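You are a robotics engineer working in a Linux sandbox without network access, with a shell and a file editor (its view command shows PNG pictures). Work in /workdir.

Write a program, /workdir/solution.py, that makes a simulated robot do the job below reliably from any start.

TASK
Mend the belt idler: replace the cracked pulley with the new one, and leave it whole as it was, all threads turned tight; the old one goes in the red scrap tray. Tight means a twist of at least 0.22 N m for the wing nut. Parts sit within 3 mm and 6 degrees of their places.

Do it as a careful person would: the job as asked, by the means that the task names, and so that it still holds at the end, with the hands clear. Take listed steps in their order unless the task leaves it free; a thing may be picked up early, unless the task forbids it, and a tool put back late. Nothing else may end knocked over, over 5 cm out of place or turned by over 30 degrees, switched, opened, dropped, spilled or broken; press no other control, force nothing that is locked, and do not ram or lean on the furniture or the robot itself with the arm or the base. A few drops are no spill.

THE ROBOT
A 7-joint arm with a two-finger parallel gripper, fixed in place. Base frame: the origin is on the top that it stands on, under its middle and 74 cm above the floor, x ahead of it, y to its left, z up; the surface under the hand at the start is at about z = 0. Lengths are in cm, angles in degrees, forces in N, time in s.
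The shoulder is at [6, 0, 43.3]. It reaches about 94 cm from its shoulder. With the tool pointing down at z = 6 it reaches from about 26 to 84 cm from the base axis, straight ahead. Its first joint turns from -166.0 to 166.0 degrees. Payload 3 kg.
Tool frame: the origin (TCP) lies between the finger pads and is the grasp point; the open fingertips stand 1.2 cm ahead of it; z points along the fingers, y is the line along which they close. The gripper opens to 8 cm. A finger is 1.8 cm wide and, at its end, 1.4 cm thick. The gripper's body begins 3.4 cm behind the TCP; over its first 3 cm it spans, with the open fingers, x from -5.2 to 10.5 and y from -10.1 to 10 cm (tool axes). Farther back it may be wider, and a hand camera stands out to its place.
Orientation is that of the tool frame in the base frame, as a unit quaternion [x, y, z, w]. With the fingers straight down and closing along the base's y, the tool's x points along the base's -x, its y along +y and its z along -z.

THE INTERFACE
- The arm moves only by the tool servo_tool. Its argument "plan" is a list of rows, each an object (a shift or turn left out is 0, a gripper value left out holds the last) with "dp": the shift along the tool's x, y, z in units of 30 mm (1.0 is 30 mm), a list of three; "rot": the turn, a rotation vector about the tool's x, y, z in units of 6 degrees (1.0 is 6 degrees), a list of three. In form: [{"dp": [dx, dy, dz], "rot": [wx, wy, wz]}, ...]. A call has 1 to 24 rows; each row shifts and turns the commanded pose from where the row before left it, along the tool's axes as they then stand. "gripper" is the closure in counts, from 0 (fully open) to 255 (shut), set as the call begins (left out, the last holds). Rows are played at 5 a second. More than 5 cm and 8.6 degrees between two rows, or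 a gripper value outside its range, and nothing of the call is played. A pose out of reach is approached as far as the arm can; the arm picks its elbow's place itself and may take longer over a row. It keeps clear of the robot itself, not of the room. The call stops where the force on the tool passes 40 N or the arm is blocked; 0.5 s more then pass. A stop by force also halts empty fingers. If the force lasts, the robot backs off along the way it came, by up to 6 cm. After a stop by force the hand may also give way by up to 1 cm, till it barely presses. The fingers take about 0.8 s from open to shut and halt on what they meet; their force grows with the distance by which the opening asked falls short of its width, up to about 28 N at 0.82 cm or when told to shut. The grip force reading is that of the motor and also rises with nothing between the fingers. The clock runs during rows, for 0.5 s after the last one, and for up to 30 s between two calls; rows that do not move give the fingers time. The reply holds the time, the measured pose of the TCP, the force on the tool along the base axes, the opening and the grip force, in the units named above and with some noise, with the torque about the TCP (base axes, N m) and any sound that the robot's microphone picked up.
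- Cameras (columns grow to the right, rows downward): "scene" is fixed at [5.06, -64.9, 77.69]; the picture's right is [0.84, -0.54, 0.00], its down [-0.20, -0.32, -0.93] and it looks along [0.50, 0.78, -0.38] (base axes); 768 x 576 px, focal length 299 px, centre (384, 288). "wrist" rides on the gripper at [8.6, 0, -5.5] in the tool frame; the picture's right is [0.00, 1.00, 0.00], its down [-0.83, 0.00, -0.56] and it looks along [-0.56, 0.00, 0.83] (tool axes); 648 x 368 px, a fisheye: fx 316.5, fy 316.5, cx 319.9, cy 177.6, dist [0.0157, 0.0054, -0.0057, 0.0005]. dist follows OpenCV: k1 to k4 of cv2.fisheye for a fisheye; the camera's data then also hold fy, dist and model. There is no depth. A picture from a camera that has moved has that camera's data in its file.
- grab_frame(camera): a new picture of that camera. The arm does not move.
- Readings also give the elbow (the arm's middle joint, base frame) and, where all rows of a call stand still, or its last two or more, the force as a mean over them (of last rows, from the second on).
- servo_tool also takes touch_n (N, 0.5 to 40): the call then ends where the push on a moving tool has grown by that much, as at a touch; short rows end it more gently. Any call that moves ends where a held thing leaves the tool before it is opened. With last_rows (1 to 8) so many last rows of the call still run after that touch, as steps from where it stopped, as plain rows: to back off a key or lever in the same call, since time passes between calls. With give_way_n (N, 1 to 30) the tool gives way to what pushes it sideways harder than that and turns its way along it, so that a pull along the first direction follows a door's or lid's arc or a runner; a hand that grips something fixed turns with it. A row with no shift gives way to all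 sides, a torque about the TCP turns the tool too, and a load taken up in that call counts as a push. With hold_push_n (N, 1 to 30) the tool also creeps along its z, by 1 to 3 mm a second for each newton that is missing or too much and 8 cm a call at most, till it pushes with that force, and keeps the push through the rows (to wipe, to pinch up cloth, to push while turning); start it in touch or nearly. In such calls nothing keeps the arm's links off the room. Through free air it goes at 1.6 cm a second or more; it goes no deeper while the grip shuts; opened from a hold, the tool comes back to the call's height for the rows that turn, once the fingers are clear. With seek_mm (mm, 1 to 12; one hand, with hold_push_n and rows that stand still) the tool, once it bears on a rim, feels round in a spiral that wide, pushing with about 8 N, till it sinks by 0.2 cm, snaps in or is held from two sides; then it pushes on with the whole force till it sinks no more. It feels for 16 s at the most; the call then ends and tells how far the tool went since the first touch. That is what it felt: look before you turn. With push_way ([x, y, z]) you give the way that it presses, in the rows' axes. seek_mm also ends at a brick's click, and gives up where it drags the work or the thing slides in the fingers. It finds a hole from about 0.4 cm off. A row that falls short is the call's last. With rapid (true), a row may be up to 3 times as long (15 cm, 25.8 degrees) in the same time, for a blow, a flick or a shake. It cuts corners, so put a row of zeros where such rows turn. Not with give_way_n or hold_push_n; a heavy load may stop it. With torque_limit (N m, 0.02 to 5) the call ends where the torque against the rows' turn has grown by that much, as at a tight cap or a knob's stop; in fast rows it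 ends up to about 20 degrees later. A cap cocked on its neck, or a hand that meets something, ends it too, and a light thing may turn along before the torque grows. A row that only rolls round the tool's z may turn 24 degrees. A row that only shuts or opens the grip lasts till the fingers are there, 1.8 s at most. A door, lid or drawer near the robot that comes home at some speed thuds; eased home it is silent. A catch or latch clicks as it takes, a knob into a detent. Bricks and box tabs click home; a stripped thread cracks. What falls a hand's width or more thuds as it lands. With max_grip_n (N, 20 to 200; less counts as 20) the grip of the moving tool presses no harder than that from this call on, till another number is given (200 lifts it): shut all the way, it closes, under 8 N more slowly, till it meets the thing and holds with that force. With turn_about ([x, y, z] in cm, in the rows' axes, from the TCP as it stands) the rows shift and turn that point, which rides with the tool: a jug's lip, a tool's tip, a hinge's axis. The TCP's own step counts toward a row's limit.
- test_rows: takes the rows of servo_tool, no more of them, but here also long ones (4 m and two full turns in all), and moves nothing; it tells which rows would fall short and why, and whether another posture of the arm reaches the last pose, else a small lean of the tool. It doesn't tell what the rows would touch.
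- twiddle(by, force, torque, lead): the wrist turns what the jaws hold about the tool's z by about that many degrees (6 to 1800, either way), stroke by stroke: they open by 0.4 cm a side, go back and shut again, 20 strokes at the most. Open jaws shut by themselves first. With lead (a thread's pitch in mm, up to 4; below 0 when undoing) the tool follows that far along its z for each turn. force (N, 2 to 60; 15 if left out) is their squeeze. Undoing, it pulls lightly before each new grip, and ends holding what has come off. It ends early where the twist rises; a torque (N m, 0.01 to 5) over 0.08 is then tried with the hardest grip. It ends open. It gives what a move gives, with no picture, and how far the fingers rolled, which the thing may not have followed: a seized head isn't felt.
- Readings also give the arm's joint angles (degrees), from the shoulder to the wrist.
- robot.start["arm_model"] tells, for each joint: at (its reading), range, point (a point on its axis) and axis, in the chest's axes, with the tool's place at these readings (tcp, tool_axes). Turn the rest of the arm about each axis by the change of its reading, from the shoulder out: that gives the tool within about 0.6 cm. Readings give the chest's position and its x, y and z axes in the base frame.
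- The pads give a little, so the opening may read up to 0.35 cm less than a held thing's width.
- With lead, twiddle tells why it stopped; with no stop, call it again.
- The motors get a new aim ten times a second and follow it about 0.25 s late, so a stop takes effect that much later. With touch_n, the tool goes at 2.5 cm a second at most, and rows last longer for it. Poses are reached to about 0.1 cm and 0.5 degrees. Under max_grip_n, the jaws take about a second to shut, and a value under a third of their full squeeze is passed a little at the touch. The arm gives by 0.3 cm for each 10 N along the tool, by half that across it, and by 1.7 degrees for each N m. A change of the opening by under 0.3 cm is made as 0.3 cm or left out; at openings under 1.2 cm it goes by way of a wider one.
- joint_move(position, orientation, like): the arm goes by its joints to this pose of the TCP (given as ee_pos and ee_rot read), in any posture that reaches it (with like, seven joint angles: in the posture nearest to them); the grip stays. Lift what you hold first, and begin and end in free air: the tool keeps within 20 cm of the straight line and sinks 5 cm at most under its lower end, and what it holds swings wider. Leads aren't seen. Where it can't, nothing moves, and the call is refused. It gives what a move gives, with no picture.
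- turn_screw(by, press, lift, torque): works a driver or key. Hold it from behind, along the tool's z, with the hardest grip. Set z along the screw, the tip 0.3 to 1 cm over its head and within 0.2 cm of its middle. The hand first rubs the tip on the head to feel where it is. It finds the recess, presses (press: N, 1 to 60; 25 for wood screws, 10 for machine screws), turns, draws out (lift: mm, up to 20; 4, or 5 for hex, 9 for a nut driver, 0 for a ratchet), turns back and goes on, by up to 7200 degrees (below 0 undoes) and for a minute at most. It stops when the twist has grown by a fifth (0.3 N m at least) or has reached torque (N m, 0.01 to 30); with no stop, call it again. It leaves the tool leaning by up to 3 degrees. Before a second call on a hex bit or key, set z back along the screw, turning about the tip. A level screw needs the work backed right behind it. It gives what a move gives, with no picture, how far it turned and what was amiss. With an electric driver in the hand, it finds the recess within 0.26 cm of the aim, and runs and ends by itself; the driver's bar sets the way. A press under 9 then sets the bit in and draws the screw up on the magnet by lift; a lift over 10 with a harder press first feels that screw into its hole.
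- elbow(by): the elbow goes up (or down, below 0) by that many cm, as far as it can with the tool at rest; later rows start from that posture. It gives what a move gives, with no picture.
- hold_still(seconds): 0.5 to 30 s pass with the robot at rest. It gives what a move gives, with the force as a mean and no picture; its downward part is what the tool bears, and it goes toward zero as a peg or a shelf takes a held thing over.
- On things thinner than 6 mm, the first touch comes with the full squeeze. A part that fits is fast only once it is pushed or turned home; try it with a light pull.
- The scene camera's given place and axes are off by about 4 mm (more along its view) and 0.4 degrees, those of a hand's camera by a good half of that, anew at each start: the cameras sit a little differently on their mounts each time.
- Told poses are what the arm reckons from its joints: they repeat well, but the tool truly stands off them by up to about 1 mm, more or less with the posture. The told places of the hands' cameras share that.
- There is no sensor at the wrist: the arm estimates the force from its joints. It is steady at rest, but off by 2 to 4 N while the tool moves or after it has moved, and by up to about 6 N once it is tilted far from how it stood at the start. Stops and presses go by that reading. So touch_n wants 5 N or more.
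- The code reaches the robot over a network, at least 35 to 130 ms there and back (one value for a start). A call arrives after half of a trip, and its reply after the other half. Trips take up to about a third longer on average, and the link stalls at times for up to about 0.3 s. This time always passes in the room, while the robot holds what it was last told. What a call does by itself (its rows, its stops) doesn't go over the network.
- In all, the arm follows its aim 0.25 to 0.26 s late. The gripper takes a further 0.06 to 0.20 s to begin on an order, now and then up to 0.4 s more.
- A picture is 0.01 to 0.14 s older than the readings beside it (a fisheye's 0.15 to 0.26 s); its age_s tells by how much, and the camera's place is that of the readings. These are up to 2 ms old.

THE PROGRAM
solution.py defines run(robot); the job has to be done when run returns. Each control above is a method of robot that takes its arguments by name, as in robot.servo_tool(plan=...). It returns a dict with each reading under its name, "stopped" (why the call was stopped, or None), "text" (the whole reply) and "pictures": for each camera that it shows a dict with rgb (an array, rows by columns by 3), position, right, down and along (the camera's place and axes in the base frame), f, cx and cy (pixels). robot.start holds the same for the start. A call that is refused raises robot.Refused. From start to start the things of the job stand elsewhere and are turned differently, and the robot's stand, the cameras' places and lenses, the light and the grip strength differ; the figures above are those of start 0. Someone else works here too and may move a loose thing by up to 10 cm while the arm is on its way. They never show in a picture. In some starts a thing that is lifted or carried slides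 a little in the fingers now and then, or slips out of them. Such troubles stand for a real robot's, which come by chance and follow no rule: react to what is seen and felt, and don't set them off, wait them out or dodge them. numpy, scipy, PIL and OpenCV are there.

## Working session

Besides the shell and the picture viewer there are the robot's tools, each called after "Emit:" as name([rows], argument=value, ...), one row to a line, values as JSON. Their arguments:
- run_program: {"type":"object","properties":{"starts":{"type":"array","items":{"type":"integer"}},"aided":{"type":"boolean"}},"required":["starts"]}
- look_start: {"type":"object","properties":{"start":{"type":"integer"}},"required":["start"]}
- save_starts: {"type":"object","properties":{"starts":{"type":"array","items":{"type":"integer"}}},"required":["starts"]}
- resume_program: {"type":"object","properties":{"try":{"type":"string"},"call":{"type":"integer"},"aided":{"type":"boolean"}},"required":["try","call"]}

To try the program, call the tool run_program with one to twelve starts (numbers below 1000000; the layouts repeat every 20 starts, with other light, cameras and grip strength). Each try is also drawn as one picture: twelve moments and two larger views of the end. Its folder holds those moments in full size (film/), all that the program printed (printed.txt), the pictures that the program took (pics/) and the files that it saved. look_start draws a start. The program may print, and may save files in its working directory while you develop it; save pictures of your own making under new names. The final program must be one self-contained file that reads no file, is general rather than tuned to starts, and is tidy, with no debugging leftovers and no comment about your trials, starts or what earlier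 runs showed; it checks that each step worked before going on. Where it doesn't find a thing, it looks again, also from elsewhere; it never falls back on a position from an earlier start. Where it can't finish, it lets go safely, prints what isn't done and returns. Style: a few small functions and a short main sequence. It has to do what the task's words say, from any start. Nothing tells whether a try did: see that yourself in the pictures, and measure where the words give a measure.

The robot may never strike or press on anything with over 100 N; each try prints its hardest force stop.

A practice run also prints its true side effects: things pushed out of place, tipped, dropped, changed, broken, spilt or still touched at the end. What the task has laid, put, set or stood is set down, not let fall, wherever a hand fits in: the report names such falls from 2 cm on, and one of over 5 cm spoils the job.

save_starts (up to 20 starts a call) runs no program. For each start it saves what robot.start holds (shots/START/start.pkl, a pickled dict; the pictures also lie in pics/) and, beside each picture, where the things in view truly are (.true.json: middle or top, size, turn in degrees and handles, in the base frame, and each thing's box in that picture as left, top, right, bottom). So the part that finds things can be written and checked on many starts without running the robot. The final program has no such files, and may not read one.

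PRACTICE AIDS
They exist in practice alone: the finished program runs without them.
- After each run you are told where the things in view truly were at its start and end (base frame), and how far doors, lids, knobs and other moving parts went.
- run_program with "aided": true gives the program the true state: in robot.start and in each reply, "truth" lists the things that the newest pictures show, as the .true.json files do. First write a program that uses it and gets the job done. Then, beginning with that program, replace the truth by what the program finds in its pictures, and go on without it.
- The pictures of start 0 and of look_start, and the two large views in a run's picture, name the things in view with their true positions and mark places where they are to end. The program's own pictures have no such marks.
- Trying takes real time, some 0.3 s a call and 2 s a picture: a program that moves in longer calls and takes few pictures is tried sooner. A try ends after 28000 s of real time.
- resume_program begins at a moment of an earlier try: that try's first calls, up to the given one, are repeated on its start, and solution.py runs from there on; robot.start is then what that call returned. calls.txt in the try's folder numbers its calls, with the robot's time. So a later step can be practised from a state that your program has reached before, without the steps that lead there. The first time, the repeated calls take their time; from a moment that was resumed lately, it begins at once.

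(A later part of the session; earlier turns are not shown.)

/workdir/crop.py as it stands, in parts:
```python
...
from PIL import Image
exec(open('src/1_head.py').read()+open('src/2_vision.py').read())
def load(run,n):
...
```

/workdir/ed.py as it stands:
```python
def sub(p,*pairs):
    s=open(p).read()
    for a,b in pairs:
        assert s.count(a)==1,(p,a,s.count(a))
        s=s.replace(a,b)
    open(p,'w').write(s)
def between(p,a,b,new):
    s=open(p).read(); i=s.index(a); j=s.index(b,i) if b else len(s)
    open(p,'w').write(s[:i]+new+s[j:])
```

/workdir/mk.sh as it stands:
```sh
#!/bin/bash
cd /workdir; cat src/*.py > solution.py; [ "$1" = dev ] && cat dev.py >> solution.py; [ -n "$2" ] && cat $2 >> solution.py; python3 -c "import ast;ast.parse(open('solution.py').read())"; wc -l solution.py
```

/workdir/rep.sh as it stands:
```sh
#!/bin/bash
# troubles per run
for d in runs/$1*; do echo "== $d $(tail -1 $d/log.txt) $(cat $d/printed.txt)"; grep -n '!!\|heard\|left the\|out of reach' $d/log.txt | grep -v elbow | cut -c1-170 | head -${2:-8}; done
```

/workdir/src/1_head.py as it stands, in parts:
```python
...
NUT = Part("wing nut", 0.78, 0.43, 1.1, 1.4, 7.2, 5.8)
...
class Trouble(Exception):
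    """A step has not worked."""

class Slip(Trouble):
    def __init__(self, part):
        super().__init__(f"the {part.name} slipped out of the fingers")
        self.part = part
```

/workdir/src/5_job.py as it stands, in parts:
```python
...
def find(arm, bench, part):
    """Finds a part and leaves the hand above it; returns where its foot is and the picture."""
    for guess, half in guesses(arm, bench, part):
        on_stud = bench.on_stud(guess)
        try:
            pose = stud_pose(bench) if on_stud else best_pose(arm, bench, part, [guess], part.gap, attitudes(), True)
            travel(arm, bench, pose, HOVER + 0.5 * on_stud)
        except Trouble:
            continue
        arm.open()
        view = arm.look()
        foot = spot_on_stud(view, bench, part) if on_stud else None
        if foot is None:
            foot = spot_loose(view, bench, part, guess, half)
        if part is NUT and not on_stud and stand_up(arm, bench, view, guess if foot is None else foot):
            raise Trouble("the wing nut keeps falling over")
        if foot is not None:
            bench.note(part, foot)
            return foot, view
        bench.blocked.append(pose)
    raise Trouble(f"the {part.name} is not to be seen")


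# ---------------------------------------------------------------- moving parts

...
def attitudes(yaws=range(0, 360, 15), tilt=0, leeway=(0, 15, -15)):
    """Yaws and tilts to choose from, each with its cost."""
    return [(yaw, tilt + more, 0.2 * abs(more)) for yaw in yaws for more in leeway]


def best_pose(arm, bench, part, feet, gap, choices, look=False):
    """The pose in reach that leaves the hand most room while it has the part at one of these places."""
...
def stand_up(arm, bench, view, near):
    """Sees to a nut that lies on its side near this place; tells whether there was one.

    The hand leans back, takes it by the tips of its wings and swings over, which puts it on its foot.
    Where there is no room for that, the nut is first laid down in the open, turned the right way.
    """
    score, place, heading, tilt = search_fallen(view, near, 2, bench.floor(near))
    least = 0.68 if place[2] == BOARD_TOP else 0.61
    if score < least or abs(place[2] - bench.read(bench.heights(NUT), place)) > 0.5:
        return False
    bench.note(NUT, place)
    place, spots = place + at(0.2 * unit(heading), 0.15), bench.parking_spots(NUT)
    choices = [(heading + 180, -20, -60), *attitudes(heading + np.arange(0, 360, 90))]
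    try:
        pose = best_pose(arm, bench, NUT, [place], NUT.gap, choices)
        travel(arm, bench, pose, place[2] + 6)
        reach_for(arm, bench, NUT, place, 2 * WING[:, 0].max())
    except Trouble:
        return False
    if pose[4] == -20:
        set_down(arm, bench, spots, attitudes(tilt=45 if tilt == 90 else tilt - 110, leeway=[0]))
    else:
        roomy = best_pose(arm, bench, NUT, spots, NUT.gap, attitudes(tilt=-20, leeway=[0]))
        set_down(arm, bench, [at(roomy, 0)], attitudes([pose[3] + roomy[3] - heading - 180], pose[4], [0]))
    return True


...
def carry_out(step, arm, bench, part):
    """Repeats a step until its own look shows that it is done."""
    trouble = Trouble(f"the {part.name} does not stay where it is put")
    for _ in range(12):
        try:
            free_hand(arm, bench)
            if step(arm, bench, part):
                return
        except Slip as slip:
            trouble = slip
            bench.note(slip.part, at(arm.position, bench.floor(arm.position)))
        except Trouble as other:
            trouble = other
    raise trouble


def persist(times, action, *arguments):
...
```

```bash
cd /workdir && for r in runs/037* runs/038* runs/039*; do echo == $r; grep  'search_fallen\|!!\|gripper.: 255\|-20,-60\|= find\|END\|heard' $r/log.txt | cut -c1-150 | head -40; done
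```

```text
== runs/037_start69
  = search_fallen(v1,[22.0, 40.42, 0.0],2,0) -> (0.85,[24.25, 42.16, 0.0],103.93,90)
  = best_pose(wing nut,([24.21, 42.36, 0.15]),5.80,((283.93,-20,-60))) -> [24.21, 42.36, 1.55, 103.93, 15.0]
 = search_fallen(v2,[22.0, 40.42, 0.0],13,0) -> (0.57,[27.79, 32.97, 0.0],270.17,90)
  = search_fallen(v3,[51.77, 62.81, 0.0],2,0) -> (0.49,[51.26, 61.18, 0.0],44.18,117)
 = search_fallen(v4,[22.0, 40.42, 0.0],13,0) -> (0.59,[25.51, 40.58, 0.0],61.04,90)
  = search_fallen(v5,[32.83, 41.51, 0.0],2,1.80) -> (0.43,[33.87, 42.47, 1.8],142.11,117)
 = search_fallen(v6,[22.0, 40.42, 0.0],13,0) -> (0.63,[24.24, 42.18, 0.0],103.53,90)
  = search_fallen(v7,[24.24, 42.18, 0.0],2,0) -> (0.71,[24.25, 42.14, 0.0],103.45,90)
  = best_pose(wing nut,([24.2, 42.33, 0.15]),5.80,((283.45,-20,-60))) -> [24.2, 42.33, 1.55, 13.45, -15.0]
 = search_fallen(v8,[22.0, 40.42, 0.0],13,0) -> (0.58,[25.59, 41.0, 0.0],124.46,90)
  = search_fallen(v9,[34.61, 37.87, 0.0],2,1.80) -> (0.48,[36.7, 36.7, 1.8],104.85,117)
 = search_fallen(v10,[22.0, 40.42, 0.0],13,0) -> (0.61,[29.03, 31.39, 0.0],147.27,117)
  = search_fallen(v11,[29.03, 31.39, 0.0],2,1.80) -> (0.47,[31.12, 34.75, 1.8],81.86,90)
 = search_fallen(v12,[22.0, 40.42, 0.0],13,0) -> (0.60,[26.86, 34.61, 0.0],277.06,90)
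 = search_fallen(v13,[22.0, 40.42, 0.0],13,0) -> (0.53,[14.84, 32.42, 0.0],208.16,90)
 = search_fallen(v14,[22.0, 40.42, 0.0],13,0) -> (0.52,[32.42, 31.47, 0.0],260.82,90)
  = search_fallen(v15,[36.28, 44.38, 0.0],2,1.80) -> (0.42,[36.83, 47.69, 1.8],258.15,117)
 = search_fallen(v16,[22.0, 40.42, 0.0],13,0) -> (0.30,[11.7, 33.76, 0.0],219.26,117)
 = search_fallen(v17,[22.0, 40.42, 0.0],13,0) -> (0.54,[33.15, 37.11, 0.0],139.36,117)
  = search_fallen(v18,[81.08, 35.52, 0.0],2,0) -> (0.05,[80.69, 31.51, 0.0],270.40,117)
 = search_fallen(v19,[22.0, 40.42, 0.0],13,0) -> (0.58,[28.11, 30.58, 0.0],97.28,90)
  = search_fallen(v20,[51.4, 58.16, 0.0],2,0) -> (0.47,[53.18, 59.79, 0.0],136.16,117)
 = search_fallen(v21,[22.0, 40.42, 0.0],13,0) -> (0.59,[24.0, 35.09, 0.0],109.64,117)
  = search_fallen(v22,[25.95, 41.43, 0.0],2,0) -> (0.81,[24.27, 42.15, 0.0],104.57,90)
  = best_pose(wing nut,([24.21, 42.34, 0.15]),5.80,((284.57,-20,-60))) -> [24.21, 42.34, 1.55, 194.57, 15.0]
 !! find Trouble the wing nut is not to be seen
  = search_fallen(v23,[24.27, 42.15, 0.0],2,0) -> (0.88,[24.26, 42.15, 0.0],104.62,90)
  = best_pose(wing nut,([24.21, 42.35, 0.15]),5.80,((284.62,-20,-60))) -> [24.21, 42.35, 1.55, 104.62, 0.0]
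 = search_fallen(v24,[24.27, 42.15, 0.0],13,0) -> (0.53,[24.27, 42.21, 0.0],106.83,90)
  = search_fallen(v25,[51.75, 62.82, 0.0],2,0) -> (0.48,[52.25, 62.61, 0.0],250.21,117)
 = search_fallen(v26,[24.27, 42.15, 0.0],13,0) -> (0.56,[27.06, 38.73, 0.0],337.34,117)
  = search_fallen(v27,[32.82, 41.54, 0.0],2,1.80) -> (0.46,[33.63, 42.11, 1.8],128.96,90)
 = search_fallen(v28,[24.27, 42.15, 0.0],13,0) -> (0.75,[24.19, 42.13, 0.0],104.64,90)
  = search_fallen(v29,[24.19, 42.13, 0.0],2,0) -> (0.79,[24.25, 42.19, 0.0],104.21,90)
  = best_pose(wing nut,([24.21, 42.38, 0.15]),5.80,((284.21,-20,-60))) -> [24.21, 42.38, 1.55, 14.21, 0.0]
 = search_fallen(v30,[24.27, 42.15, 0.0],13,0) -> (0.57,[28.48, 31.88, 0.0],161.41,90)
 = search_fallen(v31,[24.27, 42.15, 0.0],13,0) -> (0.57,[25.7, 41.17, 0.0],127.97,90)
  = search_fallen(v32,[34.47, 37.83, 0.0],2,1.80) -> (0.53,[35.6, 36.25, 1.8],112.17,90)
 = search_fallen(v33,[24.27, 42.15, 0.0],13,0) -> (0.58,[25.6, 40.98, 0.0],125.94,90)
 = search_fallen(v34,[24.27, 42.15, 0.0],13,0) -> (0.58,[14.96, 32.25, 0.0],196.53,117)
== runs/038_start79
  = search_fallen(v1,[18.59, 43.49, 0.0],2,0) -> (0.63,[22.65, 46.72, 0.0],339.76,117)
 = search_fallen(v2,[18.59, 43.49, 0.0],13,0) -> (0.82,[12.21, 43.94, 0.0],122.16,117)
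  = search_fallen(v3,[12.21, 43.94, 0.0],2,0) -> (0.95,[12.16, 43.92, 0.0],123.97,117)
  = best_pose(wing nut,([12.05, 44.09, 0.15]),5.80,((303.97,-20,-60))) -> [12.05, 44.09, 1.55, 123.97, 0.0]
  . servo {'gripper': 255} t 242.1 [12.08, 44.17, 1.55] F [0.4, -2.1, 0.1] T 0.16 op 4.24 j3 -1.3  []
 !! find Trouble the wing nut keeps falling over
  = search_fallen(v4,[13.52, 45.51, 0.0],2,0) -> (0.87,[13.82, 45.75, 0.0],208.51,117)
  = best_pose(wing nut,([13.65, 45.65, 0.15]),5.80,((388.51,-20,-60))) -> [13.65, 45.65, 1.55, 28.51, -20.0]
  . servo {'gripper': 255} t 283.6 [13.63, 45.66, 1.55] F [0.9, -0.4, 1.0] T 0.24 op 4.24 j3 -20.2  []
 !! find Trouble the wing nut keeps falling over
  = search_fallen(v5,[13.52, 45.51, 0.0],2,0) -> (0.90,[13.39, 45.76, 0.0],195.53,90)
  = best_pose(wing nut,([13.2, 45.7, 0.15]),5.80,((375.53,-20,-60))) -> [13.2, 45.7, 1.55, 15.53, -20.0]
  . servo {'gripper': 255} t 318.5 [13.24, 45.71, 1.49] F [-0.6, 0.9, 1.5] T 0.18 op 4.08 j3 -26.6  []
 !! find Trouble the wing nut keeps falling over
  = search_fallen(v6,[13.37, 45.51, 0.0],2,0) -> (0.52,[12.94, 45.62, 0.0],343.34,90)
= find -> ([13.37, 45.51, 0.0],v6)
END 345.2 [-0.14 -0.03  0.25 -0.02  0.04  0.05]
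== runs/039_start52
  = search_fallen(v1,[58.23, 8.21, 0.0],2,0) -> (0.84,[54.86, 7.08, 0.0],232.81,90)
  = best_pose(wing nut,([54.74, 6.92, 0.15]),5.80,((412.81,-20,-60))) -> [54.74, 6.92, 1.55, 52.81, -20.0]
 = search_fallen(v2,[58.23, 8.21, 0.0],13,0) -> (0.79,[54.91, 6.96, 0.0],232.11,90)
  = search_fallen(v3,[54.91, 6.96, 0.0],2,0) -> (0.78,[54.87, 7.09, 0.0],232.75,90)
  = best_pose(wing nut,([54.75, 6.93, 0.15]),5.80,((412.75,-20,-60))) -> [54.75, 6.93, 1.55, 52.75, 0.0]
 = search_fallen(v4,[58.23, 8.21, 0.0],13,0) -> (0.74,[54.92, 7.07, 0.0],234.13,90)
  = search_fallen(v5,[48.94, -2.75, 0.0],2,0) -> (0.50,[47.46, -2.79, 0.0],342.59,117)
 = search_fallen(v6,[58.23, 8.21, 0.0],13,0) -> (0.73,[54.79, 7.08, 0.0],233.95,90)
  = search_fallen(v7,[47.25, 13.65, 0.0],2,1.80) -> (0.39,[45.17, 12.65, 1.8],88.34,117)
 = search_fallen(v8,[58.23, 8.21, 0.0],13,0) -> (0.71,[54.84, 6.91, 0.0],231.65,90)
  = search_fallen(v9,[48.81, 18.97, 0.0],2,1.80) -> (0.41,[47.27, 19.66, 1.8],1.72,90)
 = search_fallen(v10,[58.23, 8.21, 0.0],13,0) -> (0.56,[62.44, 10.35, 0.0],149.30,90)
  = search_fallen(v11,[43.4, 14.15, 0.0],2,1.80) -> (0.41,[41.04, 12.68, 1.8],3.16,90)
 = search_fallen(v12,[58.23, 8.21, 0.0],13,0) -> (0.64,[55.32, 12.01, 0.0],115.15,117)
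  = search_fallen(v13,[55.32, 12.01, 0.0],2,1.80) -> (0.51,[54.87, 11.66, 1.8],270.80,117)
 = search_fallen(v14,[58.23, 8.21, 0.0],13,0) -> (0.58,[57.37, 18.22, 0.0],276.59,117)
 = search_fallen(v15,[58.23, 8.21, 0.0],13,0) -> (0.62,[49.49, -0.19, 0.0],265.96,117)
  = search_fallen(v16,[49.49, -0.19, 0.0],2,0) -> (0.54,[47.82, -1.51, 0.0],32.37,90)
 = search_fallen(v17,[58.23, 8.21, 0.0],13,0) -> (0.60,[53.16, 12.47, 0.0],270.87,117)
  = search_fallen(v18,[53.16, 12.47, 0.0],2,1.80) -> (0.47,[54.63, 11.85, 1.8],270.59,117)
 = search_fallen(v19,[58.23, 8.21, 0.0],13,0) -> (0.62,[55.16, 6.08, 0.0],211.60,90)
  = search_fallen(v20,[25.48, -25.83, 0.0],2,0) -> (0.31,[25.73, -24.34, 0.0],91.34,117)
 = search_fallen(v21,[58.23, 8.21, 0.0],13,0) -> (0.54,[48.26, -4.8, 0.0],82.73,90)
  = search_fallen(v22,[69.1, -26.63, 0.0],2,0) -> (0.41,[71.19, -26.72, 0.0],182.67,117)
 = search_fallen(v23,[58.23, 8.21, 0.0],13,0) -> (0.77,[54.78, 7.04, 0.0],230.27,90)
  = search_fallen(v24,[67.7, -25.18, 0.0],2,0) -> (0.26,[70.74, -24.36, 0.0],192.52,90)
 = search_fallen(v25,[58.23, 8.21, 0.0],13,0) -> (0.03,[32.01, 2.12, 0.0],374.54,90)
 = search_fallen(v26,[58.23, 8.21, 0.0],13,0) -> (0.67,[55.17, 8.3, 0.0],215.79,90)
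  = search_fallen(v27,[49.24, 16.78, 0.0],2,1.80) -> (0.40,[49.32, 13.01, 1.8],100.77,117)
 = search_fallen(v28,[58.23, 8.21, 0.0],13,0) -> (0.11,[36.39, 24.81, 0.0],352.78,117)
 !! find Trouble the wing nut is not to be seen
  = search_fallen(v29,[54.87, 7.09, 0.0],2,0) -> (0.85,[54.82, 7.09, 0.0],232.92,90)
  = best_pose(wing nut,([54.7, 6.93, 0.15]),5.80,((412.92,-20,-60))) -> [54.7, 6.93, 1.55, -37.08, 15.0]
 = search_fallen(v30,[54.87, 7.09, 0.0],13,0) -> (0.68,[54.95, 6.99, 0.0],232.23,90)
  = search_fallen(v31,[54.95, 6.99, 0.0],2,0) -> (0.89,[54.86, 7.1, 0.0],231.68,90)
  = best_pose(wing nut,([54.74, 6.94, 0.15]),5.80,((411.68,-20,-60))) -> [54.74, 6.94, 1.55, 141.68, -15.0]
 = search_fallen(v32,[54.87, 7.09, 0.0],13,0) -> (0.81,[54.94, 7.04, 0.0],234.01,90)
  = search_fallen(v33,[48.99, -2.69, 0.0],2,0) -> (0.51,[47.45, -1.76, 0.0],304.69,117)
 = search_fallen(v34,[54.87, 7.09, 0.0],13,0) -> (0.82,[54.85, 6.95, 0.0],231.97,90)
  = search_fallen(v35,[47.4, 13.66, 0.0],2,1.80) -> (0.39,[46.13, 17.3, 1.8],313.19,117)
```

```bash
cd /workdir && grep -n -B3 'passed\|40 N\|blocked' runs/037_start69/log.txt | cut -c1-220 | head -30; grep -v 'search\|wings\|joint\|elbow' runs/039_start52/log.txt | cut -c1-200 | head -30
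```

```text
165- > stand_up(v29,[24.19, 42.13, 0.0]) #237
166-  = search_fallen(v29,[24.19, 42.13, 0.0],2,0) -> (0.79,[24.25, 42.19, 0.0],104.21,90)
167-  = best_pose(wing nut,([24.21, 42.38, 0.15]),5.80,((284.21,-20,-60))) -> [24.21, 42.38, 1.55, 14.21, 0.0]
168:  . servo {'touch_n': 7} t 604.1 [24.22, 42.42, 4.77] F [-0.6, 1.3, 0.2] T 0.01 op 5.75 j3 4.9  ['stopped in row 16: the force on the tool passed its limit at']
--
598- > stand_up(v113,[24.19, 42.13, 0.0]) #836
599-  = search_fallen(v113,[24.19, 42.13, 0.0],2,0) -> (0.92,[24.25, 42.15, 0.0],104.61,90)
600-  = best_pose(wing nut,([24.2, 42.34, 0.15]),5.80,((284.61,-20,-60))) -> [24.2, 42.34, 1.55, 14.61, -15.0]
601:  . servo {'touch_n': 7} t 1693.4 [24.11, 42.42, 3.32] F [0.3, 2.2, 0.6] T -0.02 op 5.75 j3 -15.9  ['stopped in row 21: the force on the tool passed its limit at']
> find(wing nut) #0
 = best_pose(wing nut,([58.23, 8.21, 0.0]),5.80,((0,0,0.00))) -> [58.23, 8.21, 1.4, 90.0, -15.0]
 > stand_up(v1,[58.23, 8.21, 0.0]) #6
  = best_pose(wing nut,([54.74, 6.92, 0.15]),5.80,((412.81,-20,-60))) -> [54.74, 6.92, 1.55, 52.81, -20.0]
  . servo {'touch_n': 7} t 224.0 [54.69, 6.96, 2.93] F [2.4, 1.0, 2.1] T 0.22 op 5.8 j3 25.1  ['stopped in row 15: the force on the tool changed by as much ']
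  . servo {'touch_n': 7} t 225.1 [54.57, 6.94, 2.91] F [0.4, -2.1, 2.1] T 0.31 op 5.81 j3 25.1  ['stopped in row 3: the force on the tool changed by as much a']
 = stand_up -> False
 = best_pose(wing nut,([54.91, 6.96, 0.0]),5.80,((0,0,0.00))) -> [54.91, 6.96, 1.4, 90.0, 0.0]
 > stand_up(v3,[54.91, 6.96, 0.0]) #28
  = best_pose(wing nut,([54.75, 6.93, 0.15]),5.80,((412.75,-20,-60))) -> [54.75, 6.93, 1.55, 52.75, 0.0]
  . servo {'touch_n': 7} t 259.9 [54.83, 6.94, 3.0] F [1.2, 0.9, 0.6] T 0.11 op 5.8 j3 -5.2  ['stopped in row 15: the force on the tool changed by as much ']
  . servo {'touch_n': 7} t 261.1 [54.84, 6.94, 2.99] F [1.9, 0.4, 1.4] T 0.04 op 5.8 j3 -5.2  ['stopped in row 3: the force on the tool changed by as much a']
 = stand_up -> False
 = best_pose(wing nut,([48.94, -2.75, 0.0]),5.80,((0,0,0.00))) -> [48.94, -2.75, 1.4, 165.0, 0.0]
 > stand_up(v5,[48.94, -2.75, 0.0]) #51
 = stand_up -> False
 = best_pose(wing nut,([47.25, 13.65, 0.0]),5.80,((0,0,0.00))) -> [47.25, 13.65, 1.4, 45.0, 0.0]
 > stand_up(v7,[47.25, 13.65, 0.0]) #64
 = stand_up -> False
 = best_pose(wing nut,([48.81, 18.97, 0.0]),5.80,((0,0,0.00))) -> [48.81, 18.97, 1.4, 90.0, 0.0]
 > stand_up(v9,[48.81, 18.97, 0.0]) #77
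 = stand_up -> False
 = best_pose(wing nut,([43.4, 14.15, 0.0]),5.80,((0,0,0.00))) -> [43.4, 14.15, 1.4, 45.0, 15.0]
 > stand_up(v11,[43.4, 14.15, 0.0]) #90
 = stand_up -> False
 = best_pose(wing nut,([55.32, 12.01, 0.0]),5.80,((0,0,0.00))) -> [55.32, 12.01, 1.4, 75.0, -15.0]
 > stand_up(v13,[55.32, 12.01, 0.0]) #103
 = stand_up -> False
 = best_pose(wing nut,([49.49, -0.19, 0.0]),5.80,((0,0,0.00))) -> [49.49, -0.19, 1.4, 90.0, 15.0]
 > stand_up(v16,[49.49, -0.19, 0.0]) #119
```

```bash
cd /workdir && python3 - <<'E'
from ed import *
sub('src/5_job.py',('''    choices = [(heading + 180, -20, -60), *attitudes(heading + np.arange(0, 360, 90))]
    try:
        pose = best_pose(arm, bench, NUT, [place], NUT.gap, choices)
''','''    try:
        pose = best_pose(arm, bench, NUT, [place], NUT.gap, [(heading + 180, -20, -12), *attitudes()])
'''),('''    raise Trouble(f"the {part.name} is not to be seen")


# ---------------------------------------------------------------- moving''','''    raise Lost(f"the {part.name} is not to be seen")


# ---------------------------------------------------------------- moving'''),
('''        except Trouble as other:
            trouble = other
''','''        except Trouble as other:
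            if isinstance(other, Lost) and isinstance(trouble, Lost):
                break
            trouble = other
'''))
sub('src/1_head.py',('''class Slip(Trouble):''','''class Lost(Trouble):
    """A search of the whole table has not found a part."""


class Slip(Trouble):'''))
E
bash mk.sh dev resume.py
```

```text
1101 solution.py
```

Emit:
resume_program(try="023_start69", call=127, aided=true)

```text
start 69: the program ran to its end; ended at 274 s after 64 calls; force stops 0; side effects: none; picture: runs/040_start69/film.png
truly, at the start (base frame, cm): new pulley middle [51.2, 62.1, 1.3], turned -63.0 degrees; spacer collar middle [27.9, 33.6, 6.6], turned -135.0 degrees; wing nut middle [27.9, 33.6, 8.4], turned -135.0 degrees; cracked pulley middle [27.9, 33.6, 4.7], turned -135.0 degrees; red scrap tray top [7.0, 27.9, 0.4], turned -109.0 degrees; leaflet middle [49.0, 12.1, 13.3], turned -132.0 degrees
truly, at the end (base frame, cm): new pulley middle [51.2, 62.1, 1.3], turned -63.0 degrees; spacer collar middle [27.9, 33.6, 6.6], turned -135.0 degrees; wing nut middle [23.4, 44.2, 1.2], turned -36.0 degrees; cracked pulley middle [27.9, 33.6, 4.7], turned -135.0 degrees; red scrap tray top [7.0, 27.9, 0.4], turned -109.0 degrees; scrap tray middle [7.0, 27.9, 1.8], turned -109.0 degrees; ribbon reel middle [19.1, 70.0, 0.9], turned -144.0 degrees; leaflet middle [49.0, 12.1, 13.3], turned -132.0 degrees
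```

Emit:
resume_program(try="023_start52", call=129, aided=true)

```text
start 52: the program ran to its end; ended at 291 s after 62 calls; force stops 0; side effects: none; picture: runs/041_start52/film.png
truly, at the start (base frame, cm): new pulley middle [49.1, -2.3, 1.3], turned -1.0 degrees; spacer collar middle [56.5, 16.0, 6.6], turned 0.0 degrees; wing nut middle [56.5, 16.0, 8.4], turned 0.0 degrees; cracked pulley middle [56.5, 16.0, 4.7], turned 0.0 degrees; red scrap tray top [84.6, 7.3, 0.4], turned -22.0 degrees; leaflet middle [48.5, 36.6, 13.3], turned -1.0 degrees; oil can middle [2.0, 57.0, 7.9], turned 12.0 degrees
truly, at the end (base frame, cm): new pulley middle [49.1, -2.3, 1.3], turned -1.0 degrees; spacer collar middle [56.5, 16.0, 6.6], turned 0.0 degrees; wing nut middle [58.4, 3.5, 1.2], turned -137.0 degrees; cracked pulley middle [56.5, 16.0, 4.7], turned 0.0 degrees; red scrap tray top [84.6, 7.3, 0.4], turned -22.0 degrees; scrap tray middle [84.6, 7.3, 1.8], turned -22.0 degrees; ribbon reel middle [37.0, -16.0, 0.9], turned -9.0 degrees; leaflet middle [48.5, 36.6, 13.3], turned -1.0 degrees
```

```bash
cd /workdir && for r in runs/040* runs/041*; do echo == $r; grep  'search_fallen\|!!\|gripper.: 255\|-20,-12\|= find\|END\|heard' $r/log.txt | cut -c1-150 | head -24; done
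```

```text
== runs/040_start69
  = search_fallen(v1,[22.0, 40.42, 0.0],2,0) -> (0.85,[24.23, 42.15, 0.0],103.80,90)
  = best_pose(wing nut,([24.18, 42.35, 0.15]),5.80,((283.80,-20,-12))) -> [24.18, 42.35, 1.55, -30.0, -15.0]
  . servo {'gripper': 255} t 220.2 [24.17, 42.39, 1.56] F [0.6, -0.2, 2.8] T 0.04 op 1.51 j3 -21.1  []
 !! find Trouble the wing nut keeps falling over
  = search_fallen(v2,[21.94, 44.62, 0.0],2,0) -> (0.62,[22.4, 45.21, 0.0],121.60,90)
  = best_pose(wing nut,([22.3, 45.38, 0.15]),5.80,((301.60,-20,-12))) -> [22.3, 45.38, 1.55, -30.0, 0.0]
  . servo {'gripper': 255} t 253.2 [22.29, 45.43, 1.69] F [1.4, 0.5, 4.9] T 0.02 op 1.59 j3 -3.8  []
 !! find Trouble the wing nut keeps falling over
  = search_fallen(v3,[23.46, 44.23, 0.0],2,0) -> (0.35,[22.47, 44.78, 0.0],46.93,90)
= find -> ([23.46, 44.23, 0.0],v3)
END 274.3 [ 0.32 -0.09  0.18 -0.03  0.08 -0.01]
== runs/041_start52
  = search_fallen(v1,[58.23, 8.21, 0.0],2,0) -> (0.84,[54.86, 7.08, 0.0],232.81,90)
  = best_pose(wing nut,([54.74, 6.92, 0.15]),5.80,((412.81,-20,-12))) -> [54.74, 6.92, 1.55, 90.0, 0.0]
  . servo {'gripper': 255} t 226.4 [54.73, 6.92, 1.56] F [0.9, 0.1, 0.5] T 0.03 op 3.67 j3 -6.0  []
 !! find Trouble the wing nut keeps falling over
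  = search_fallen(v2,[58.53, 3.38, 0.0],2,0) -> (0.66,[58.75, 3.68, 0.0],268.41,90)
  = best_pose(wing nut,([58.74, 3.48, 0.15]),5.80,((448.41,-20,-12))) -> [58.74, 3.48, 1.55, 88.41, -20.0]
  . servo {'gripper': 255} t 264.7 [58.77, 3.51, 1.57] F [2.5, 0.6, -1.3] T 0.07 op 4.07 j3 8.6  []
 !! find Trouble the wing nut keeps falling over
  = search_fallen(v3,[58.37, 3.41, 0.0],2,0) -> (0.37,[59.37, 3.58, 0.0],141.97,117)
= find -> ([58.37, 3.41, 0.0],v3)
END 290.8 [-0.01  0.07  0.31 -0.05  0.15  0.1 ]
```

```bash
cd /workdir && bash mk.sh dev
```

```text
1090 solution.py
```

Emit:
run_program(starts=[100,101,102,103,104,105,106,107,108,119])

```text
start 100: the program ran to its end; ended at 665 s after 430 calls; force stops 0; side effects: none; picture: runs/042_start100/film.png
truly, at the start (base frame, cm): new pulley middle [32.0, 9.5, 1.3], turned -173.0 degrees; spacer collar middle [56.5, 21.0, 6.6], turned 0.0 degrees; wing nut middle [56.5, 21.0, 8.4], turned 0.0 degrees; cracked pulley middle [56.5, 21.0, 4.7], turned 0.0 degrees; red scrap tray top [76.4, 12.1, 0.4], turned -24.0 degrees; ribbon reel middle [37.0, -11.0, 0.9], turned -9.0 degrees; scrap tray middle [76.4, 12.1, 1.8], turned -24.0 degrees
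truly, at the end (base frame, cm): new pulley middle [56.5, 21.0, 4.7], turned 142.0 degrees; spacer collar middle [56.6, 21.0, 6.6], turned -1.0 degrees; wing nut middle [56.5, 21.0, 8.4], turned 116.0 degrees; cracked pulley middle [76.5, 12.4, 1.7], turned 30.0 degrees; red scrap tray top [76.4, 12.1, 0.4], turned -24.0 degrees; scrap tray middle [76.4, 12.1, 1.8], turned -24.0 degrees

start 101: the program ran to its end; ended at 636 s after 423 calls; force stops 0; side effects: none; picture: runs/042_start101/film.png
truly, at the start (base frame, cm): new pulley middle [6.2, 35.8, 1.3], turned -36.0 degrees; spacer collar middle [21.6, 51.3, 6.6], turned 45.0 degrees; wing nut middle [21.6, 51.3, 8.4], turned 45.0 degrees; cracked pulley middle [21.6, 51.3, 4.7], turned 45.0 degrees; red scrap tray top [43.2, 56.2, 0.4], turned 85.0 degrees; ribbon reel middle [30.4, 14.8, 0.9], turned 36.0 degrees
truly, at the end (base frame, cm): new pulley middle [21.6, 51.3, 4.7], turned 120.0 degrees; spacer collar middle [21.6, 51.3, 6.6], turned 26.0 degrees; wing nut middle [21.6, 51.3, 8.4], turned 19.0 degrees; cracked pulley middle [43.1, 56.1, 1.7], turned 30.0 degrees; red scrap tray top [43.2, 56.2, 0.4], turned 85.0 degrees; scrap tray middle [43.2, 56.2, 1.8], turned 85.0 degrees; leaflet middle [1.8, 69.8, 13.3], turned 54.0 degrees

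start 102: the program ran to its end; ended at 664 s after 412 calls; force stops 0; side effects: none; picture: runs/042_start102/film.png
truly, at the start (base frame, cm): new pulley middle [27.3, -14.5, 1.3], turned 133.0 degrees; spacer collar middle [51.3, -14.5, 6.6], turned -45.0 degrees; wing nut middle [51.3, -14.5, 8.4], turned -45.0 degrees; cracked pulley middle [51.3, -14.5, 4.7], turned -45.0 degrees; red scrap tray top [71.8, -38.4, 0.4], turned -29.0 degrees; ribbon reel middle [14.9, -23.3, 0.9], turned -54.0 degrees
truly, at the end (base frame, cm): new pulley middle [51.3, -14.5, 4.7], turned 59.0 degrees; spacer collar middle [51.3, -14.5, 6.6], turned 119.0 degrees; wing nut middle [51.3, -14.5, 8.4], turned 146.0 degrees; cracked pulley middle [71.9, -38.4, 1.7], turned -90.0 degrees; red scrap tray top [71.8, -38.4, 0.4], turned -29.0 degrees; scrap tray middle [71.8, -38.4, 1.8], turned -29.0 degrees

start 103: the program ran to its end; ended at 727 s after 465 calls; force stops 0; side effects: none; picture: runs/042_start103/film.png
truly, at the start (base frame, cm): new pulley middle [15.5, 29.0, 1.3], turned 85.0 degrees; spacer collar middle [21.6, 51.3, 6.6], turned 45.0 degrees; wing nut middle [21.6, 51.3, 8.4], turned 45.0 degrees; cracked pulley middle [21.6, 51.3, 4.7], turned 45.0 degrees; red scrap tray top [45.4, 58.0, 0.4], turned 68.0 degrees; ribbon reel middle [30.4, 14.8, 0.9], turned 36.0 degrees; scrap tray middle [45.4, 58.0, 1.8], turned 68.0 degrees
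truly, at the end (base frame, cm): new pulley middle [21.6, 51.3, 4.7], turned -119.0 degrees; spacer collar middle [21.6, 51.3, 6.6], turned -166.0 degrees; wing nut middle [21.6, 51.3, 8.4], turned -172.0 degrees; cracked pulley middle [45.7, 57.9, 1.7], turned 15.0 degrees; red scrap tray top [45.4, 58.0, 0.4], turned 68.0 degrees; scrap tray middle [45.4, 58.0, 1.8], turned 68.0 degrees

start 104: the program ran to its end; ended at 678 s after 417 calls; force stops 0; side effects: none; picture: runs/042_start104/film.png
truly, at the start (base frame, cm): new pulley middle [46.3, 16.3, 1.3], turned -78.0 degrees; spacer collar middle [51.5, 26.0, 6.6], turned 0.0 degrees; wing nut middle [51.5, 26.0, 8.4], turned 0.0 degrees; cracked pulley middle [51.5, 26.0, 4.7], turned 0.0 degrees; red scrap tray top [81.6, 21.5, 0.4], turned 11.0 degrees; leaflet middle [43.0, 46.4, 13.3], turned 19.0 degrees
truly, at the end (base frame, cm): new pulley middle [51.5, 26.0, 4.7], turned -166.0 degrees; spacer collar middle [51.4, 26.0, 6.6], turned -1.0 degrees; wing nut middle [51.5, 26.0, 8.4], turned 147.0 degrees; cracked pulley middle [81.3, 20.4, 1.7], turned 75.0 degrees; red scrap tray top [81.6, 21.5, 0.4], turned 11.0 degrees; scrap tray middle [81.6, 21.5, 1.8], turned 11.0 degrees

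start 105: the program ran to its end; ended at 634 s after 408 calls; force stops 0; side effects: none; picture: runs/042_start105/film.png
truly, at the start (base frame, cm): new pulley middle [61.6, 34.7, 1.3], turned 173.0 degrees; spacer collar middle [51.5, 21.0, 6.6], turned 0.0 degrees; wing nut middle [51.5, 21.0, 8.4], turned 0.0 degrees; cracked pulley middle [51.5, 21.0, 4.7], turned 0.0 degrees; red scrap tray top [77.4, 35.0, 0.4], turned 7.0 degrees; ribbon reel middle [32.0, -11.0, 0.9], turned -9.0 degrees
truly, at the end (base frame, cm): new pulley middle [51.6, 21.0, 4.7], turned -7.0 degrees; spacer collar middle [51.6, 21.0, 6.6], turned -1.0 degrees; wing nut middle [51.5, 21.0, 8.4], turned -35.0 degrees; cracked pulley middle [77.3, 34.0, 1.7], turned 75.0 degrees; red scrap tray top [77.4, 35.0, 0.4], turned 7.0 degrees; scrap tray middle [77.4, 35.0, 1.8], turned 7.0 degrees; leaflet middle [57.7, 57.4, 13.3], turned -2.0 degrees; drum glide middle [96.7, 63.8, 1.2], turned 10.0 degrees; drum glide middle [102.0, 60.0, 1.2], turned 60.0 degrees; glide bin middle [102.0, 62.0, 2.3], turned 0.0 degrees

start 106: the program ran to its end; ended at 634 s after 420 calls; force stops 0; side effects: none; picture: runs/042_start106/film.png
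truly, at the start (base frame, cm): new pulley middle [37.0, 21.7, 1.3], turned 167.0 degrees; spacer collar middle [35.7, 44.2, 6.6], turned 45.0 degrees; wing nut middle [35.7, 44.2, 8.4], turned 45.0 degrees; cracked pulley middle [35.7, 44.2, 4.7], turned 45.0 degrees; red scrap tray top [56.0, 50.7, 0.4], turned 29.0 degrees; ribbon reel middle [44.5, 7.8, 0.9], turned 36.0 degrees
truly, at the end (base frame, cm): new pulley middle [35.7, 44.3, 4.7], turned 91.0 degrees; spacer collar middle [35.8, 44.2, 6.6], turned 75.0 degrees; wing nut middle [35.7, 44.2, 8.4], turned -127.0 degrees; cracked pulley middle [56.2, 50.5, 1.7], turned 90.0 degrees; red scrap tray top [56.0, 50.7, 0.4], turned 29.0 degrees; scrap tray middle [56.0, 50.7, 1.8], turned 29.0 degrees

start 107: the program ran to its end; ended at 617 s after 418 calls; force stops 0; side effects: none; picture: runs/042_start107/film.png
truly, at the start (base frame, cm): new pulley middle [62.0, 29.3, 1.3], turned -2.0 degrees; spacer collar middle [49.1, 12.4, 6.6], turned -135.0 degrees; wing nut middle [49.1, 12.4, 8.4], turned -135.0 degrees; cracked pulley middle [49.1, 12.4, 4.7], turned -135.0 degrees; red scrap tray top [40.4, -3.9, 0.4], turned -141.0 degrees; scrap tray middle [40.4, -3.9, 1.8], turned -141.0 degrees; leaflet middle [68.2, -20.5, 13.3], turned -127.0 degrees
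truly, at the end (base frame, cm): new pulley middle [49.2, 12.4, 4.7], turned 178.0 degrees; spacer collar middle [49.2, 12.5, 6.6], turned -135.0 degrees; wing nut middle [49.1, 12.4, 8.4], turned 59.0 degrees; cracked pulley middle [41.0, -3.9, 1.7], turned -90.0 degrees; red scrap tray top [40.4, -3.9, 0.4], turned -141.0 degrees; scrap tray middle [40.4, -3.9, 1.8], turned -141.0 degrees; leaflet middle [68.2, -20.5, 13.3], turned -127.0 degrees

start 108: the program ran to its end; ended at 663 s after 425 calls; force stops 0; side effects: none; picture: runs/042_start108/film.png
truly, at the start (base frame, cm): new pulley middle [27.6, 29.3, 1.3], turned 176.0 degrees; spacer collar middle [56.5, 26.0, 6.6], turned 0.0 degrees; wing nut middle [56.5, 26.0, 8.4], turned 0.0 degrees; cracked pulley middle [56.5, 26.0, 4.7], turned 0.0 degrees; red scrap tray top [74.0, 20.8, 0.4], turned -8.0 degrees; leaflet middle [61.4, 58.2, 13.3], turned -17.0 degrees
truly, at the end (base frame, cm): new pulley middle [56.5, 26.0, 4.7], turned 71.0 degrees; spacer collar middle [56.5, 26.0, 6.6], turned 30.0 degrees; wing nut middle [56.5, 26.0, 8.4], turned -33.0 degrees; cracked pulley middle [73.8, 20.8, 1.7], turned 45.0 degrees; red scrap tray top [74.0, 20.8, 0.4], turned -8.0 degrees; scrap tray middle [74.0, 20.8, 1.8], turned -8.0 degrees; leaflet middle [61.4, 58.2, 13.3], turned -17.0 degrees

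start 119: the program ran to its end; ended at 661 s after 434 calls; force stops 0; side effects: none; picture: runs/042_start119/film.png
truly, at the start (base frame, cm): new pulley middle [27.1, 66.1, 1.3], turned 53.0 degrees; spacer collar middle [26.0, 43.5, 6.6], turned -90.0 degrees; wing nut middle [26.0, 43.5, 8.4], turned -90.0 degrees; cracked pulley middle [26.0, 43.5, 4.7], turned -90.0 degrees; red scrap tray top [26.8, 23.4, 0.4], turned -78.0 degrees; scrap tray middle [26.8, 23.4, 1.8], turned -78.0 degrees; ribbon reel middle [-6.0, 63.0, 0.9], turned -99.0 degrees
truly, at the end (base frame, cm): new pulley middle [26.0, 43.5, 4.7], turned 22.0 degrees; spacer collar middle [25.9, 43.5, 6.6], turned -91.0 degrees; wing nut middle [26.0, 43.5, 8.4], turned -82.0 degrees; cracked pulley middle [27.4, 23.2, 1.7], turned -15.0 degrees; red scrap tray top [26.8, 23.4, 0.4], turned -78.0 degrees; scrap tray middle [26.8, 23.4, 1.8], turned -78.0 degrees; leaflet middle [57.0, 35.5, 13.3], turned -101.0 degrees
```

```bash
cd /workdir && bash rep.sh 042; for d in runs/042*; do echo $d $(grep -B3 '= draw_tight -> True' $d/log.txt | grep -o " T [-0-9.]*" | tr '\n' ' ') $(grep -c 'stand_up -> True' $d/log.txt) $(grep 'search_fallen' $d/log.txt | grep -o '> ([0-9.]*' | tr '\n' ' '); done
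```

```text
== runs/042_start100 END 664.8 [-0.13 -0.2   0.43 -0.06  0.06  0.06] 
== runs/042_start101 END 636.2 [-0.05  0.26  0.69 -0.16  0.09  0.08] 
69: . servo {'touch_n': 7} t 239.2 [28.13, 62.71, 3.95] F [-0.9, -0.9, 1.7] T 0.37 op 0.0 j3 -27.4  ['stopped in row 11: the held thing left the tool; the command']
70: !! set_down Slip the collar slipped out of the fingers
== runs/042_start102 END 663.5 [-0.01 -0.07  0.29 -0.04 -0.09 -0.05] 
== runs/042_start103 END 727.4 [ 0.1   0.07  0.07 -0.06  0.16  0.07] 
108: !! put_on_stud Trouble the new pulley does not go on the stud
== runs/042_start104 END 677.5 [ 0.17  0.24 -0.03  0.01  0.01  0.01] 
== runs/042_start105 END 634.4 [ 0.13 -0.04  0.45 -0.04  0.12  0.06] 
== runs/042_start106 END 633.6 [-0.09  0.17  0.11 -0.05 -0.11 -0.08] 
== runs/042_start107 END 617.0 [-0.24 -0.08  0.17 -0.03 -0.16 -0.07] 
== runs/042_start108 END 663.2 [-0.05  0.2   0.26 -0.09  0.05  0.07] 
== runs/042_start119 END 661.4 [ 0.05 -0.04 -0.16  0.03 -0.15 -0.11] 
runs/042_start100 T 0.27 T 0.77 T 1.11 0 > (0.45 > (0.38
runs/042_start101 T 0.37 T 0.63 T 0.59 0 > (0.46 > (0.41
runs/042_start102 T 0.54 T 0.56 T 0.73 0 > (0.41 > (0.37
runs/042_start103 T 0.51 T 0.58 T 0.62 0 > (0.45 > (0.43
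runs/042_start104 T 0.54 T 0.67 T 0.59 0 > (0.47 > (0.51
runs/042_start105 T 0.51 T 0.75 T 0.7 0 > (0.50 > (0.51
runs/042_start106 T 0.5 T 0.63 T 0.68 0 > (0.42 > (0.41
runs/042_start107 T 0.56 T 0.82 0 > (0.46 > (0.39
runs/042_start108 T 0.55 T 0.56 T 0.59 0 > (0.39 > (0.40
runs/042_start119 T 0.46 T 0.7 T 0.72 0 > (0.45 > (0.39 > (0.52 > (0.39
```

View /workdir/runs/042_start119/film.png

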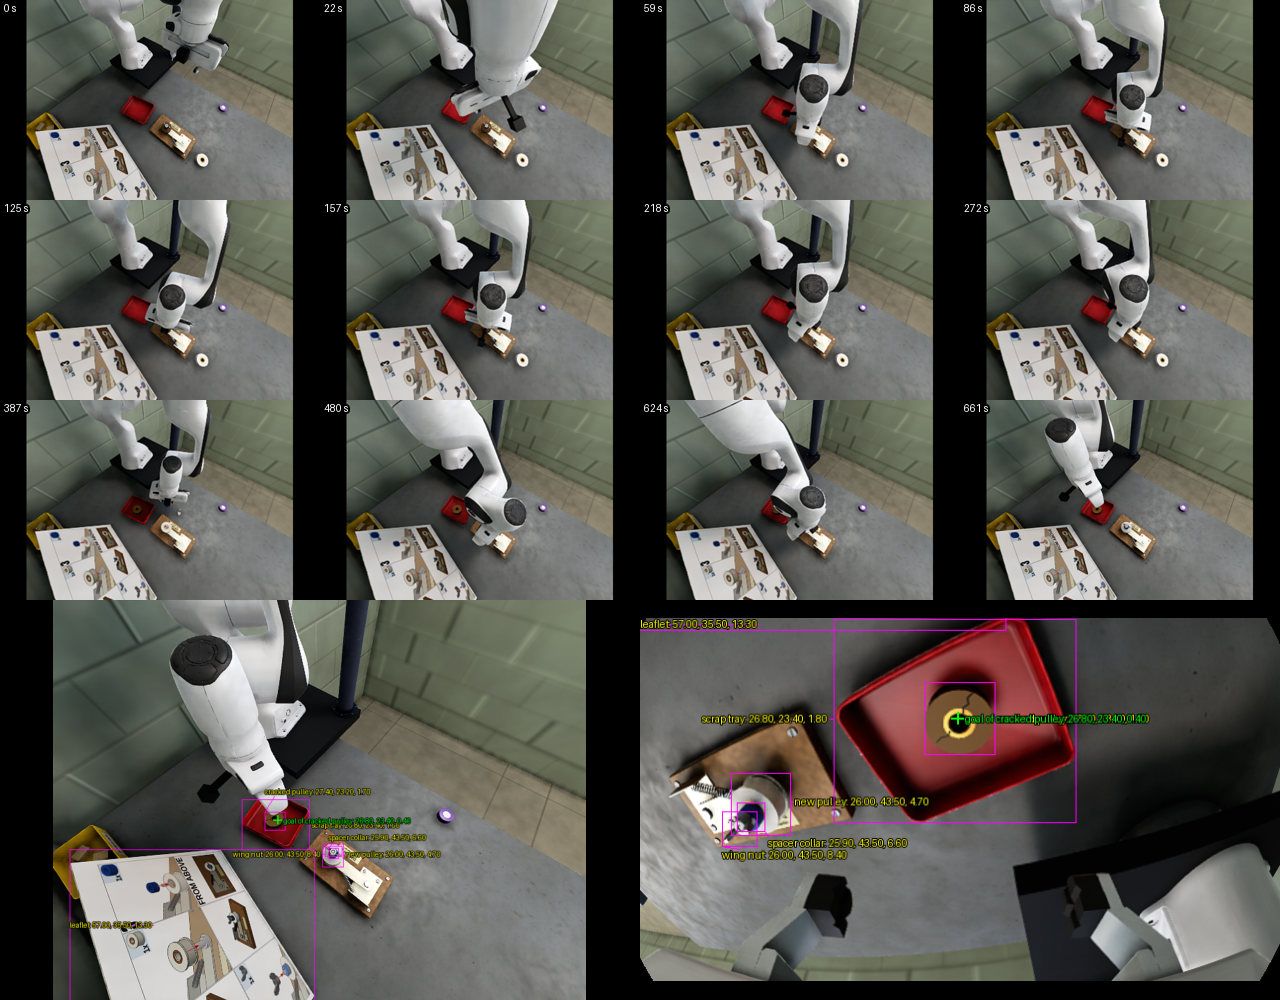

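```bash
cd /workdir && sed -n 88,135p runs/042_start103/log.txt | cut -c1-250; sed -n 60,85p runs/042_start101/log.txt | cut -c1-220
```

```text
 . joint {} t 324.8 [33.08, 49.26, 33.36] F [-0.7, 1.1, 1.1] T -0.14 op 6.6 j3 -4.3 [71.9, 12.2, -4.3, 118.2, -28.0, 58.4, -61.5] []
 = match_shape(v20,[37.55, 46.15, 41.87],3) -> (0.91,[45.55, 57.75],70)
> find(cracked pulley) #211
 = best_pose(cracked pulley,([45.65, 58.01, 0.4]),8.00,((0,0,0.00))) -> [45.65, 58.01, 2.4, 135.0, 0.0]
 . joint {} t 327.9 [45.52, 57.8, 32.92] F [0.1, 0.1, -0.4] T -0.15 op 6.6 j3 2.0 [54.0, 32.4, 2.0, 87.3, -1.2, 60.6, -78.7] []
 = search(v21,cracked pulley,[45.65, 58.01, 0.4],14,0) -> (0.92,[45.67, 57.94, 0.0])
 = search(v21,cracked pulley,[45.65, 58.01, 0.4],14,1.80) -> (0.56,[46.39, 57.22, 1.8])
 = search(v21,cracked pulley,[45.67, 57.94, 0.0],2.50,0.40) -> (0.94,[45.83, 57.79, 0.4])
= find -> ([45.83, 57.79, 0.4],v21)
> find(new pulley) #219
 = best_pose(new pulley,([15.36, 29.33, 0.0]),8.00,((0,0,0.00))) -> [15.36, 29.33, 2.0, 255.0, 0.0]
 = search(v22,new pulley,[15.36, 29.33, 0.0],14,0) -> (0.99,[15.53, 29.09, 0.0])
 = search(v22,new pulley,[15.36, 29.33, 0.0],14,1.80) -> (0.47,[15.77, 30.07, 1.8])
= find -> ([15.53, 29.09, 0.0],v22)
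> pick_up(new pulley,[15.53, 29.09, 0.0],v22) #224
 = best_pose(new pulley,([15.53, 29.09, 0.0]),8.00,((0,0,0.00))) -> [15.53, 29.09, 2.0, 255.0, 0.0]
 = search(v23,new pulley,[15.53, 29.09, 0.0],1.50,0.00) -> (0.96,[15.47, 29.12, 0.0])
 . servo {'gripper': 255} t 364.1 [15.46, 29.05, 1.91] F [-1.1, 0.1, -0.9] T 0.03 op 5.3 j3 -30.1  []
> put_on_stud() #239
 . servo {'touch_n': 7} t 381.0 [21.63, 51.34, 7.66] F [-0.9, 0.4, -1.9] T -0.14 op 5.3 j3 -10.3  ['stopped in row 5: the force on the tool changed by as much a']
 !! put_on_stud Trouble the new pulley does not go on the stud
> set_down(arr) #247
 = best_pose(new pulley,arr,6.52,((0,0.00,0.00))) -> [26.6, 37.79, 2.0, 90.0, 0.0]
 . servo {'touch_n': 7} t 411.2 [26.35, 37.8, 1.87] F [-0.5, 0.6, -0.7] T -0.04 op 5.22 j3 0.3  ['stopped in row 3: the force on the tool changed by as much a']
> find(new pulley) #254
 = best_pose(new pulley,([26.6, 37.79, 0.0]),8.00,((0,0,0.00))) -> [26.6, 37.79, 2.0, 90.0, 0.0]
 = search(v24,new pulley,[26.6, 37.79, 0.0],14,0) -> (0.97,[26.36, 37.95, 0.0])
 = search(v24,new pulley,[26.6, 37.79, 0.0],14,1.80) -> (0.43,[26.39, 36.94, 1.8])
= find -> ([26.36, 37.95, 0.0],v24)
> pick_up(new pulley,[26.36, 37.95, 0.0],v24) #261
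 = best_pose(new pulley,([26.36, 37.95, 0.0]),8.00,((0,0,0.00))) -> [26.36, 37.95, 2.0, 90.0, 0.0]
 = search(v25,new pulley,[26.36, 37.95, 0.0],1.50,0.00) -> (0.96,[26.35, 37.9, 0.0])
 . servo {'gripper': 255} t 436.0 [26.31, 37.87, 1.96] F [-0.4, 1.4, 0.0] T -0.13 op 5.22 j3 0.1  []
> put_on_stud() #278
 . servo {'touch_n': 7} t 452.0 [21.59, 51.28, 5.34] F [0.4, -0.4, 0.2] T -0.16 op 5.22 j3 -7.0  ['stopped in row 20: the force on the tool changed by as much ']
> find(new pulley) #286
 = spot_on_stud(v26,new pulley) -> [21.6, 51.29, 3.4]
= find -> ([21.6, 51.29, 3.4],v26)
> find(collar) #291
 = best_pose(collar,([30.16, 61.33, 0.0]),5.00,((0,0,0.00))) -> [30.16, 61.33, 1.4, 210.0, 0.0]
 = search(v27,collar,[30.16, 61.33, 0.0],14,0) -> (0.93,[30.28, 61.32, 0.0])
 = search(v27,collar,[30.16, 61.33, 0.0],14,1.80) -> (0.74,[31.07, 61.76, 1.8])
= find -> ([30.28, 61.32, 0.0],v27)
> pick_up(collar,[30.28, 61.32, 0.0],v27) #296
 = best_pose(collar,([30.28, 61.32, 0.0]),5.00,((0,0,0.00))) -> [30.28, 61.32, 1.4, 210.0, 0.0]
 = search(v28,collar,[30.28, 61.32, 0.0],1.50,0.00) -> (0.89,[30.33, 61.33, 0.0])
 . servo {'gripper': 255} t 481.2 [30.35, 61.34, 1.41] F [-0.6, 1.2, 0.0] T -0.05 op 2.3 j3 15.9  []
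> put_on_stud() #311
 = stand_up -> False
= find -> ([31.55, 43.74, 0.0],v14)
> find(collar) #135
 = spot_on_stud(v15,collar) -> [21.61, 51.23, 6.08]
= find -> ([21.61, 51.23, 6.08],v15)
> take_off(collar,[21.61, 51.23, 6.08],v15) #140
 . servo {'gripper': 255} t 230.3 [21.53, 51.23, 7.51] F [-1.0, -0.8, 1.2] T -0.08 op 2.32 j3 -20.2  []
> set_down(arr) #154
 = best_pose(collar,arr,3.62,((0,0.00,0.00))) -> [28.11, 62.73, 1.4, 15.0, 0.0]
 . servo {'touch_n': 7} t 239.2 [28.13, 62.71, 3.95] F [-0.9, -0.9, 1.7] T 0.37 op 0.0 j3 -27.4  ['stopped in row 11: the held thing left the tool; the command']
 !! set_down Slip the collar slipped out of the fingers
> find(collar) #159
 = best_pose(collar,([28.13, 62.71, 0.0]),5.00,((0,0,0.00))) -> [28.13, 62.71, 1.4, 15.0, 0.0]
 = search(v16,collar,[28.13, 62.71, 0.0],14,0) -> (0.95,[28.14, 62.68, 0.0])
 = search(v16,collar,[28.13, 62.71, 0.0],14,1.80) -> (0.78,[27.29, 62.44, 1.8])
= find -> ([28.14, 62.68, 0.0],v16)
> find_tray() #166
 . elbow {'by': 20} t 248.4 [28.11, 62.7, 12.52] F [-0.1, -1.2, 2.1] T 0.05 op 7.95 j3 -19.7  ['out of reach, approached as far as the arm can: row 1']
 . joint {} t 253.7 [32.37, 49.68, 33.36] F [-1.9, -0.9, 2.3] T 0.16 op 7.95 j3 -15.7 [83.5, 12.6, -15.7, 118.2, -24.9, 57.6, -63.5] []
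 = match_shape(v17,[36.73, 46.89, 41.29],3) -> (0.94,[43.13, 56.09],85)
> find(cracked pulley) #173
 . joint {} t 257.9 [21.64, 51.23, 33.04] F [0.4, 1.0, 2.6] T 0.09 op 7.95 j3 -5.7 [78.8, 5.3, -5.7, 127.9, 0.6, 46.8, 27.6] []
 = spot_on_stud(v18,cracked pulley) -> [21.61, 51.23, 3.4]
= find -> ([21.61, 51.23, 3.4],v18)
> take_off(cracked pulley,[21.61, 51.23, 3.4],v18) #179
 . servo {'gripper': 255} t 282.7 [21.62, 51.2, 5.36] F [-2.4, -0.2, 1.7] T 0.1 op 5.39 j3 -1.3  []
```

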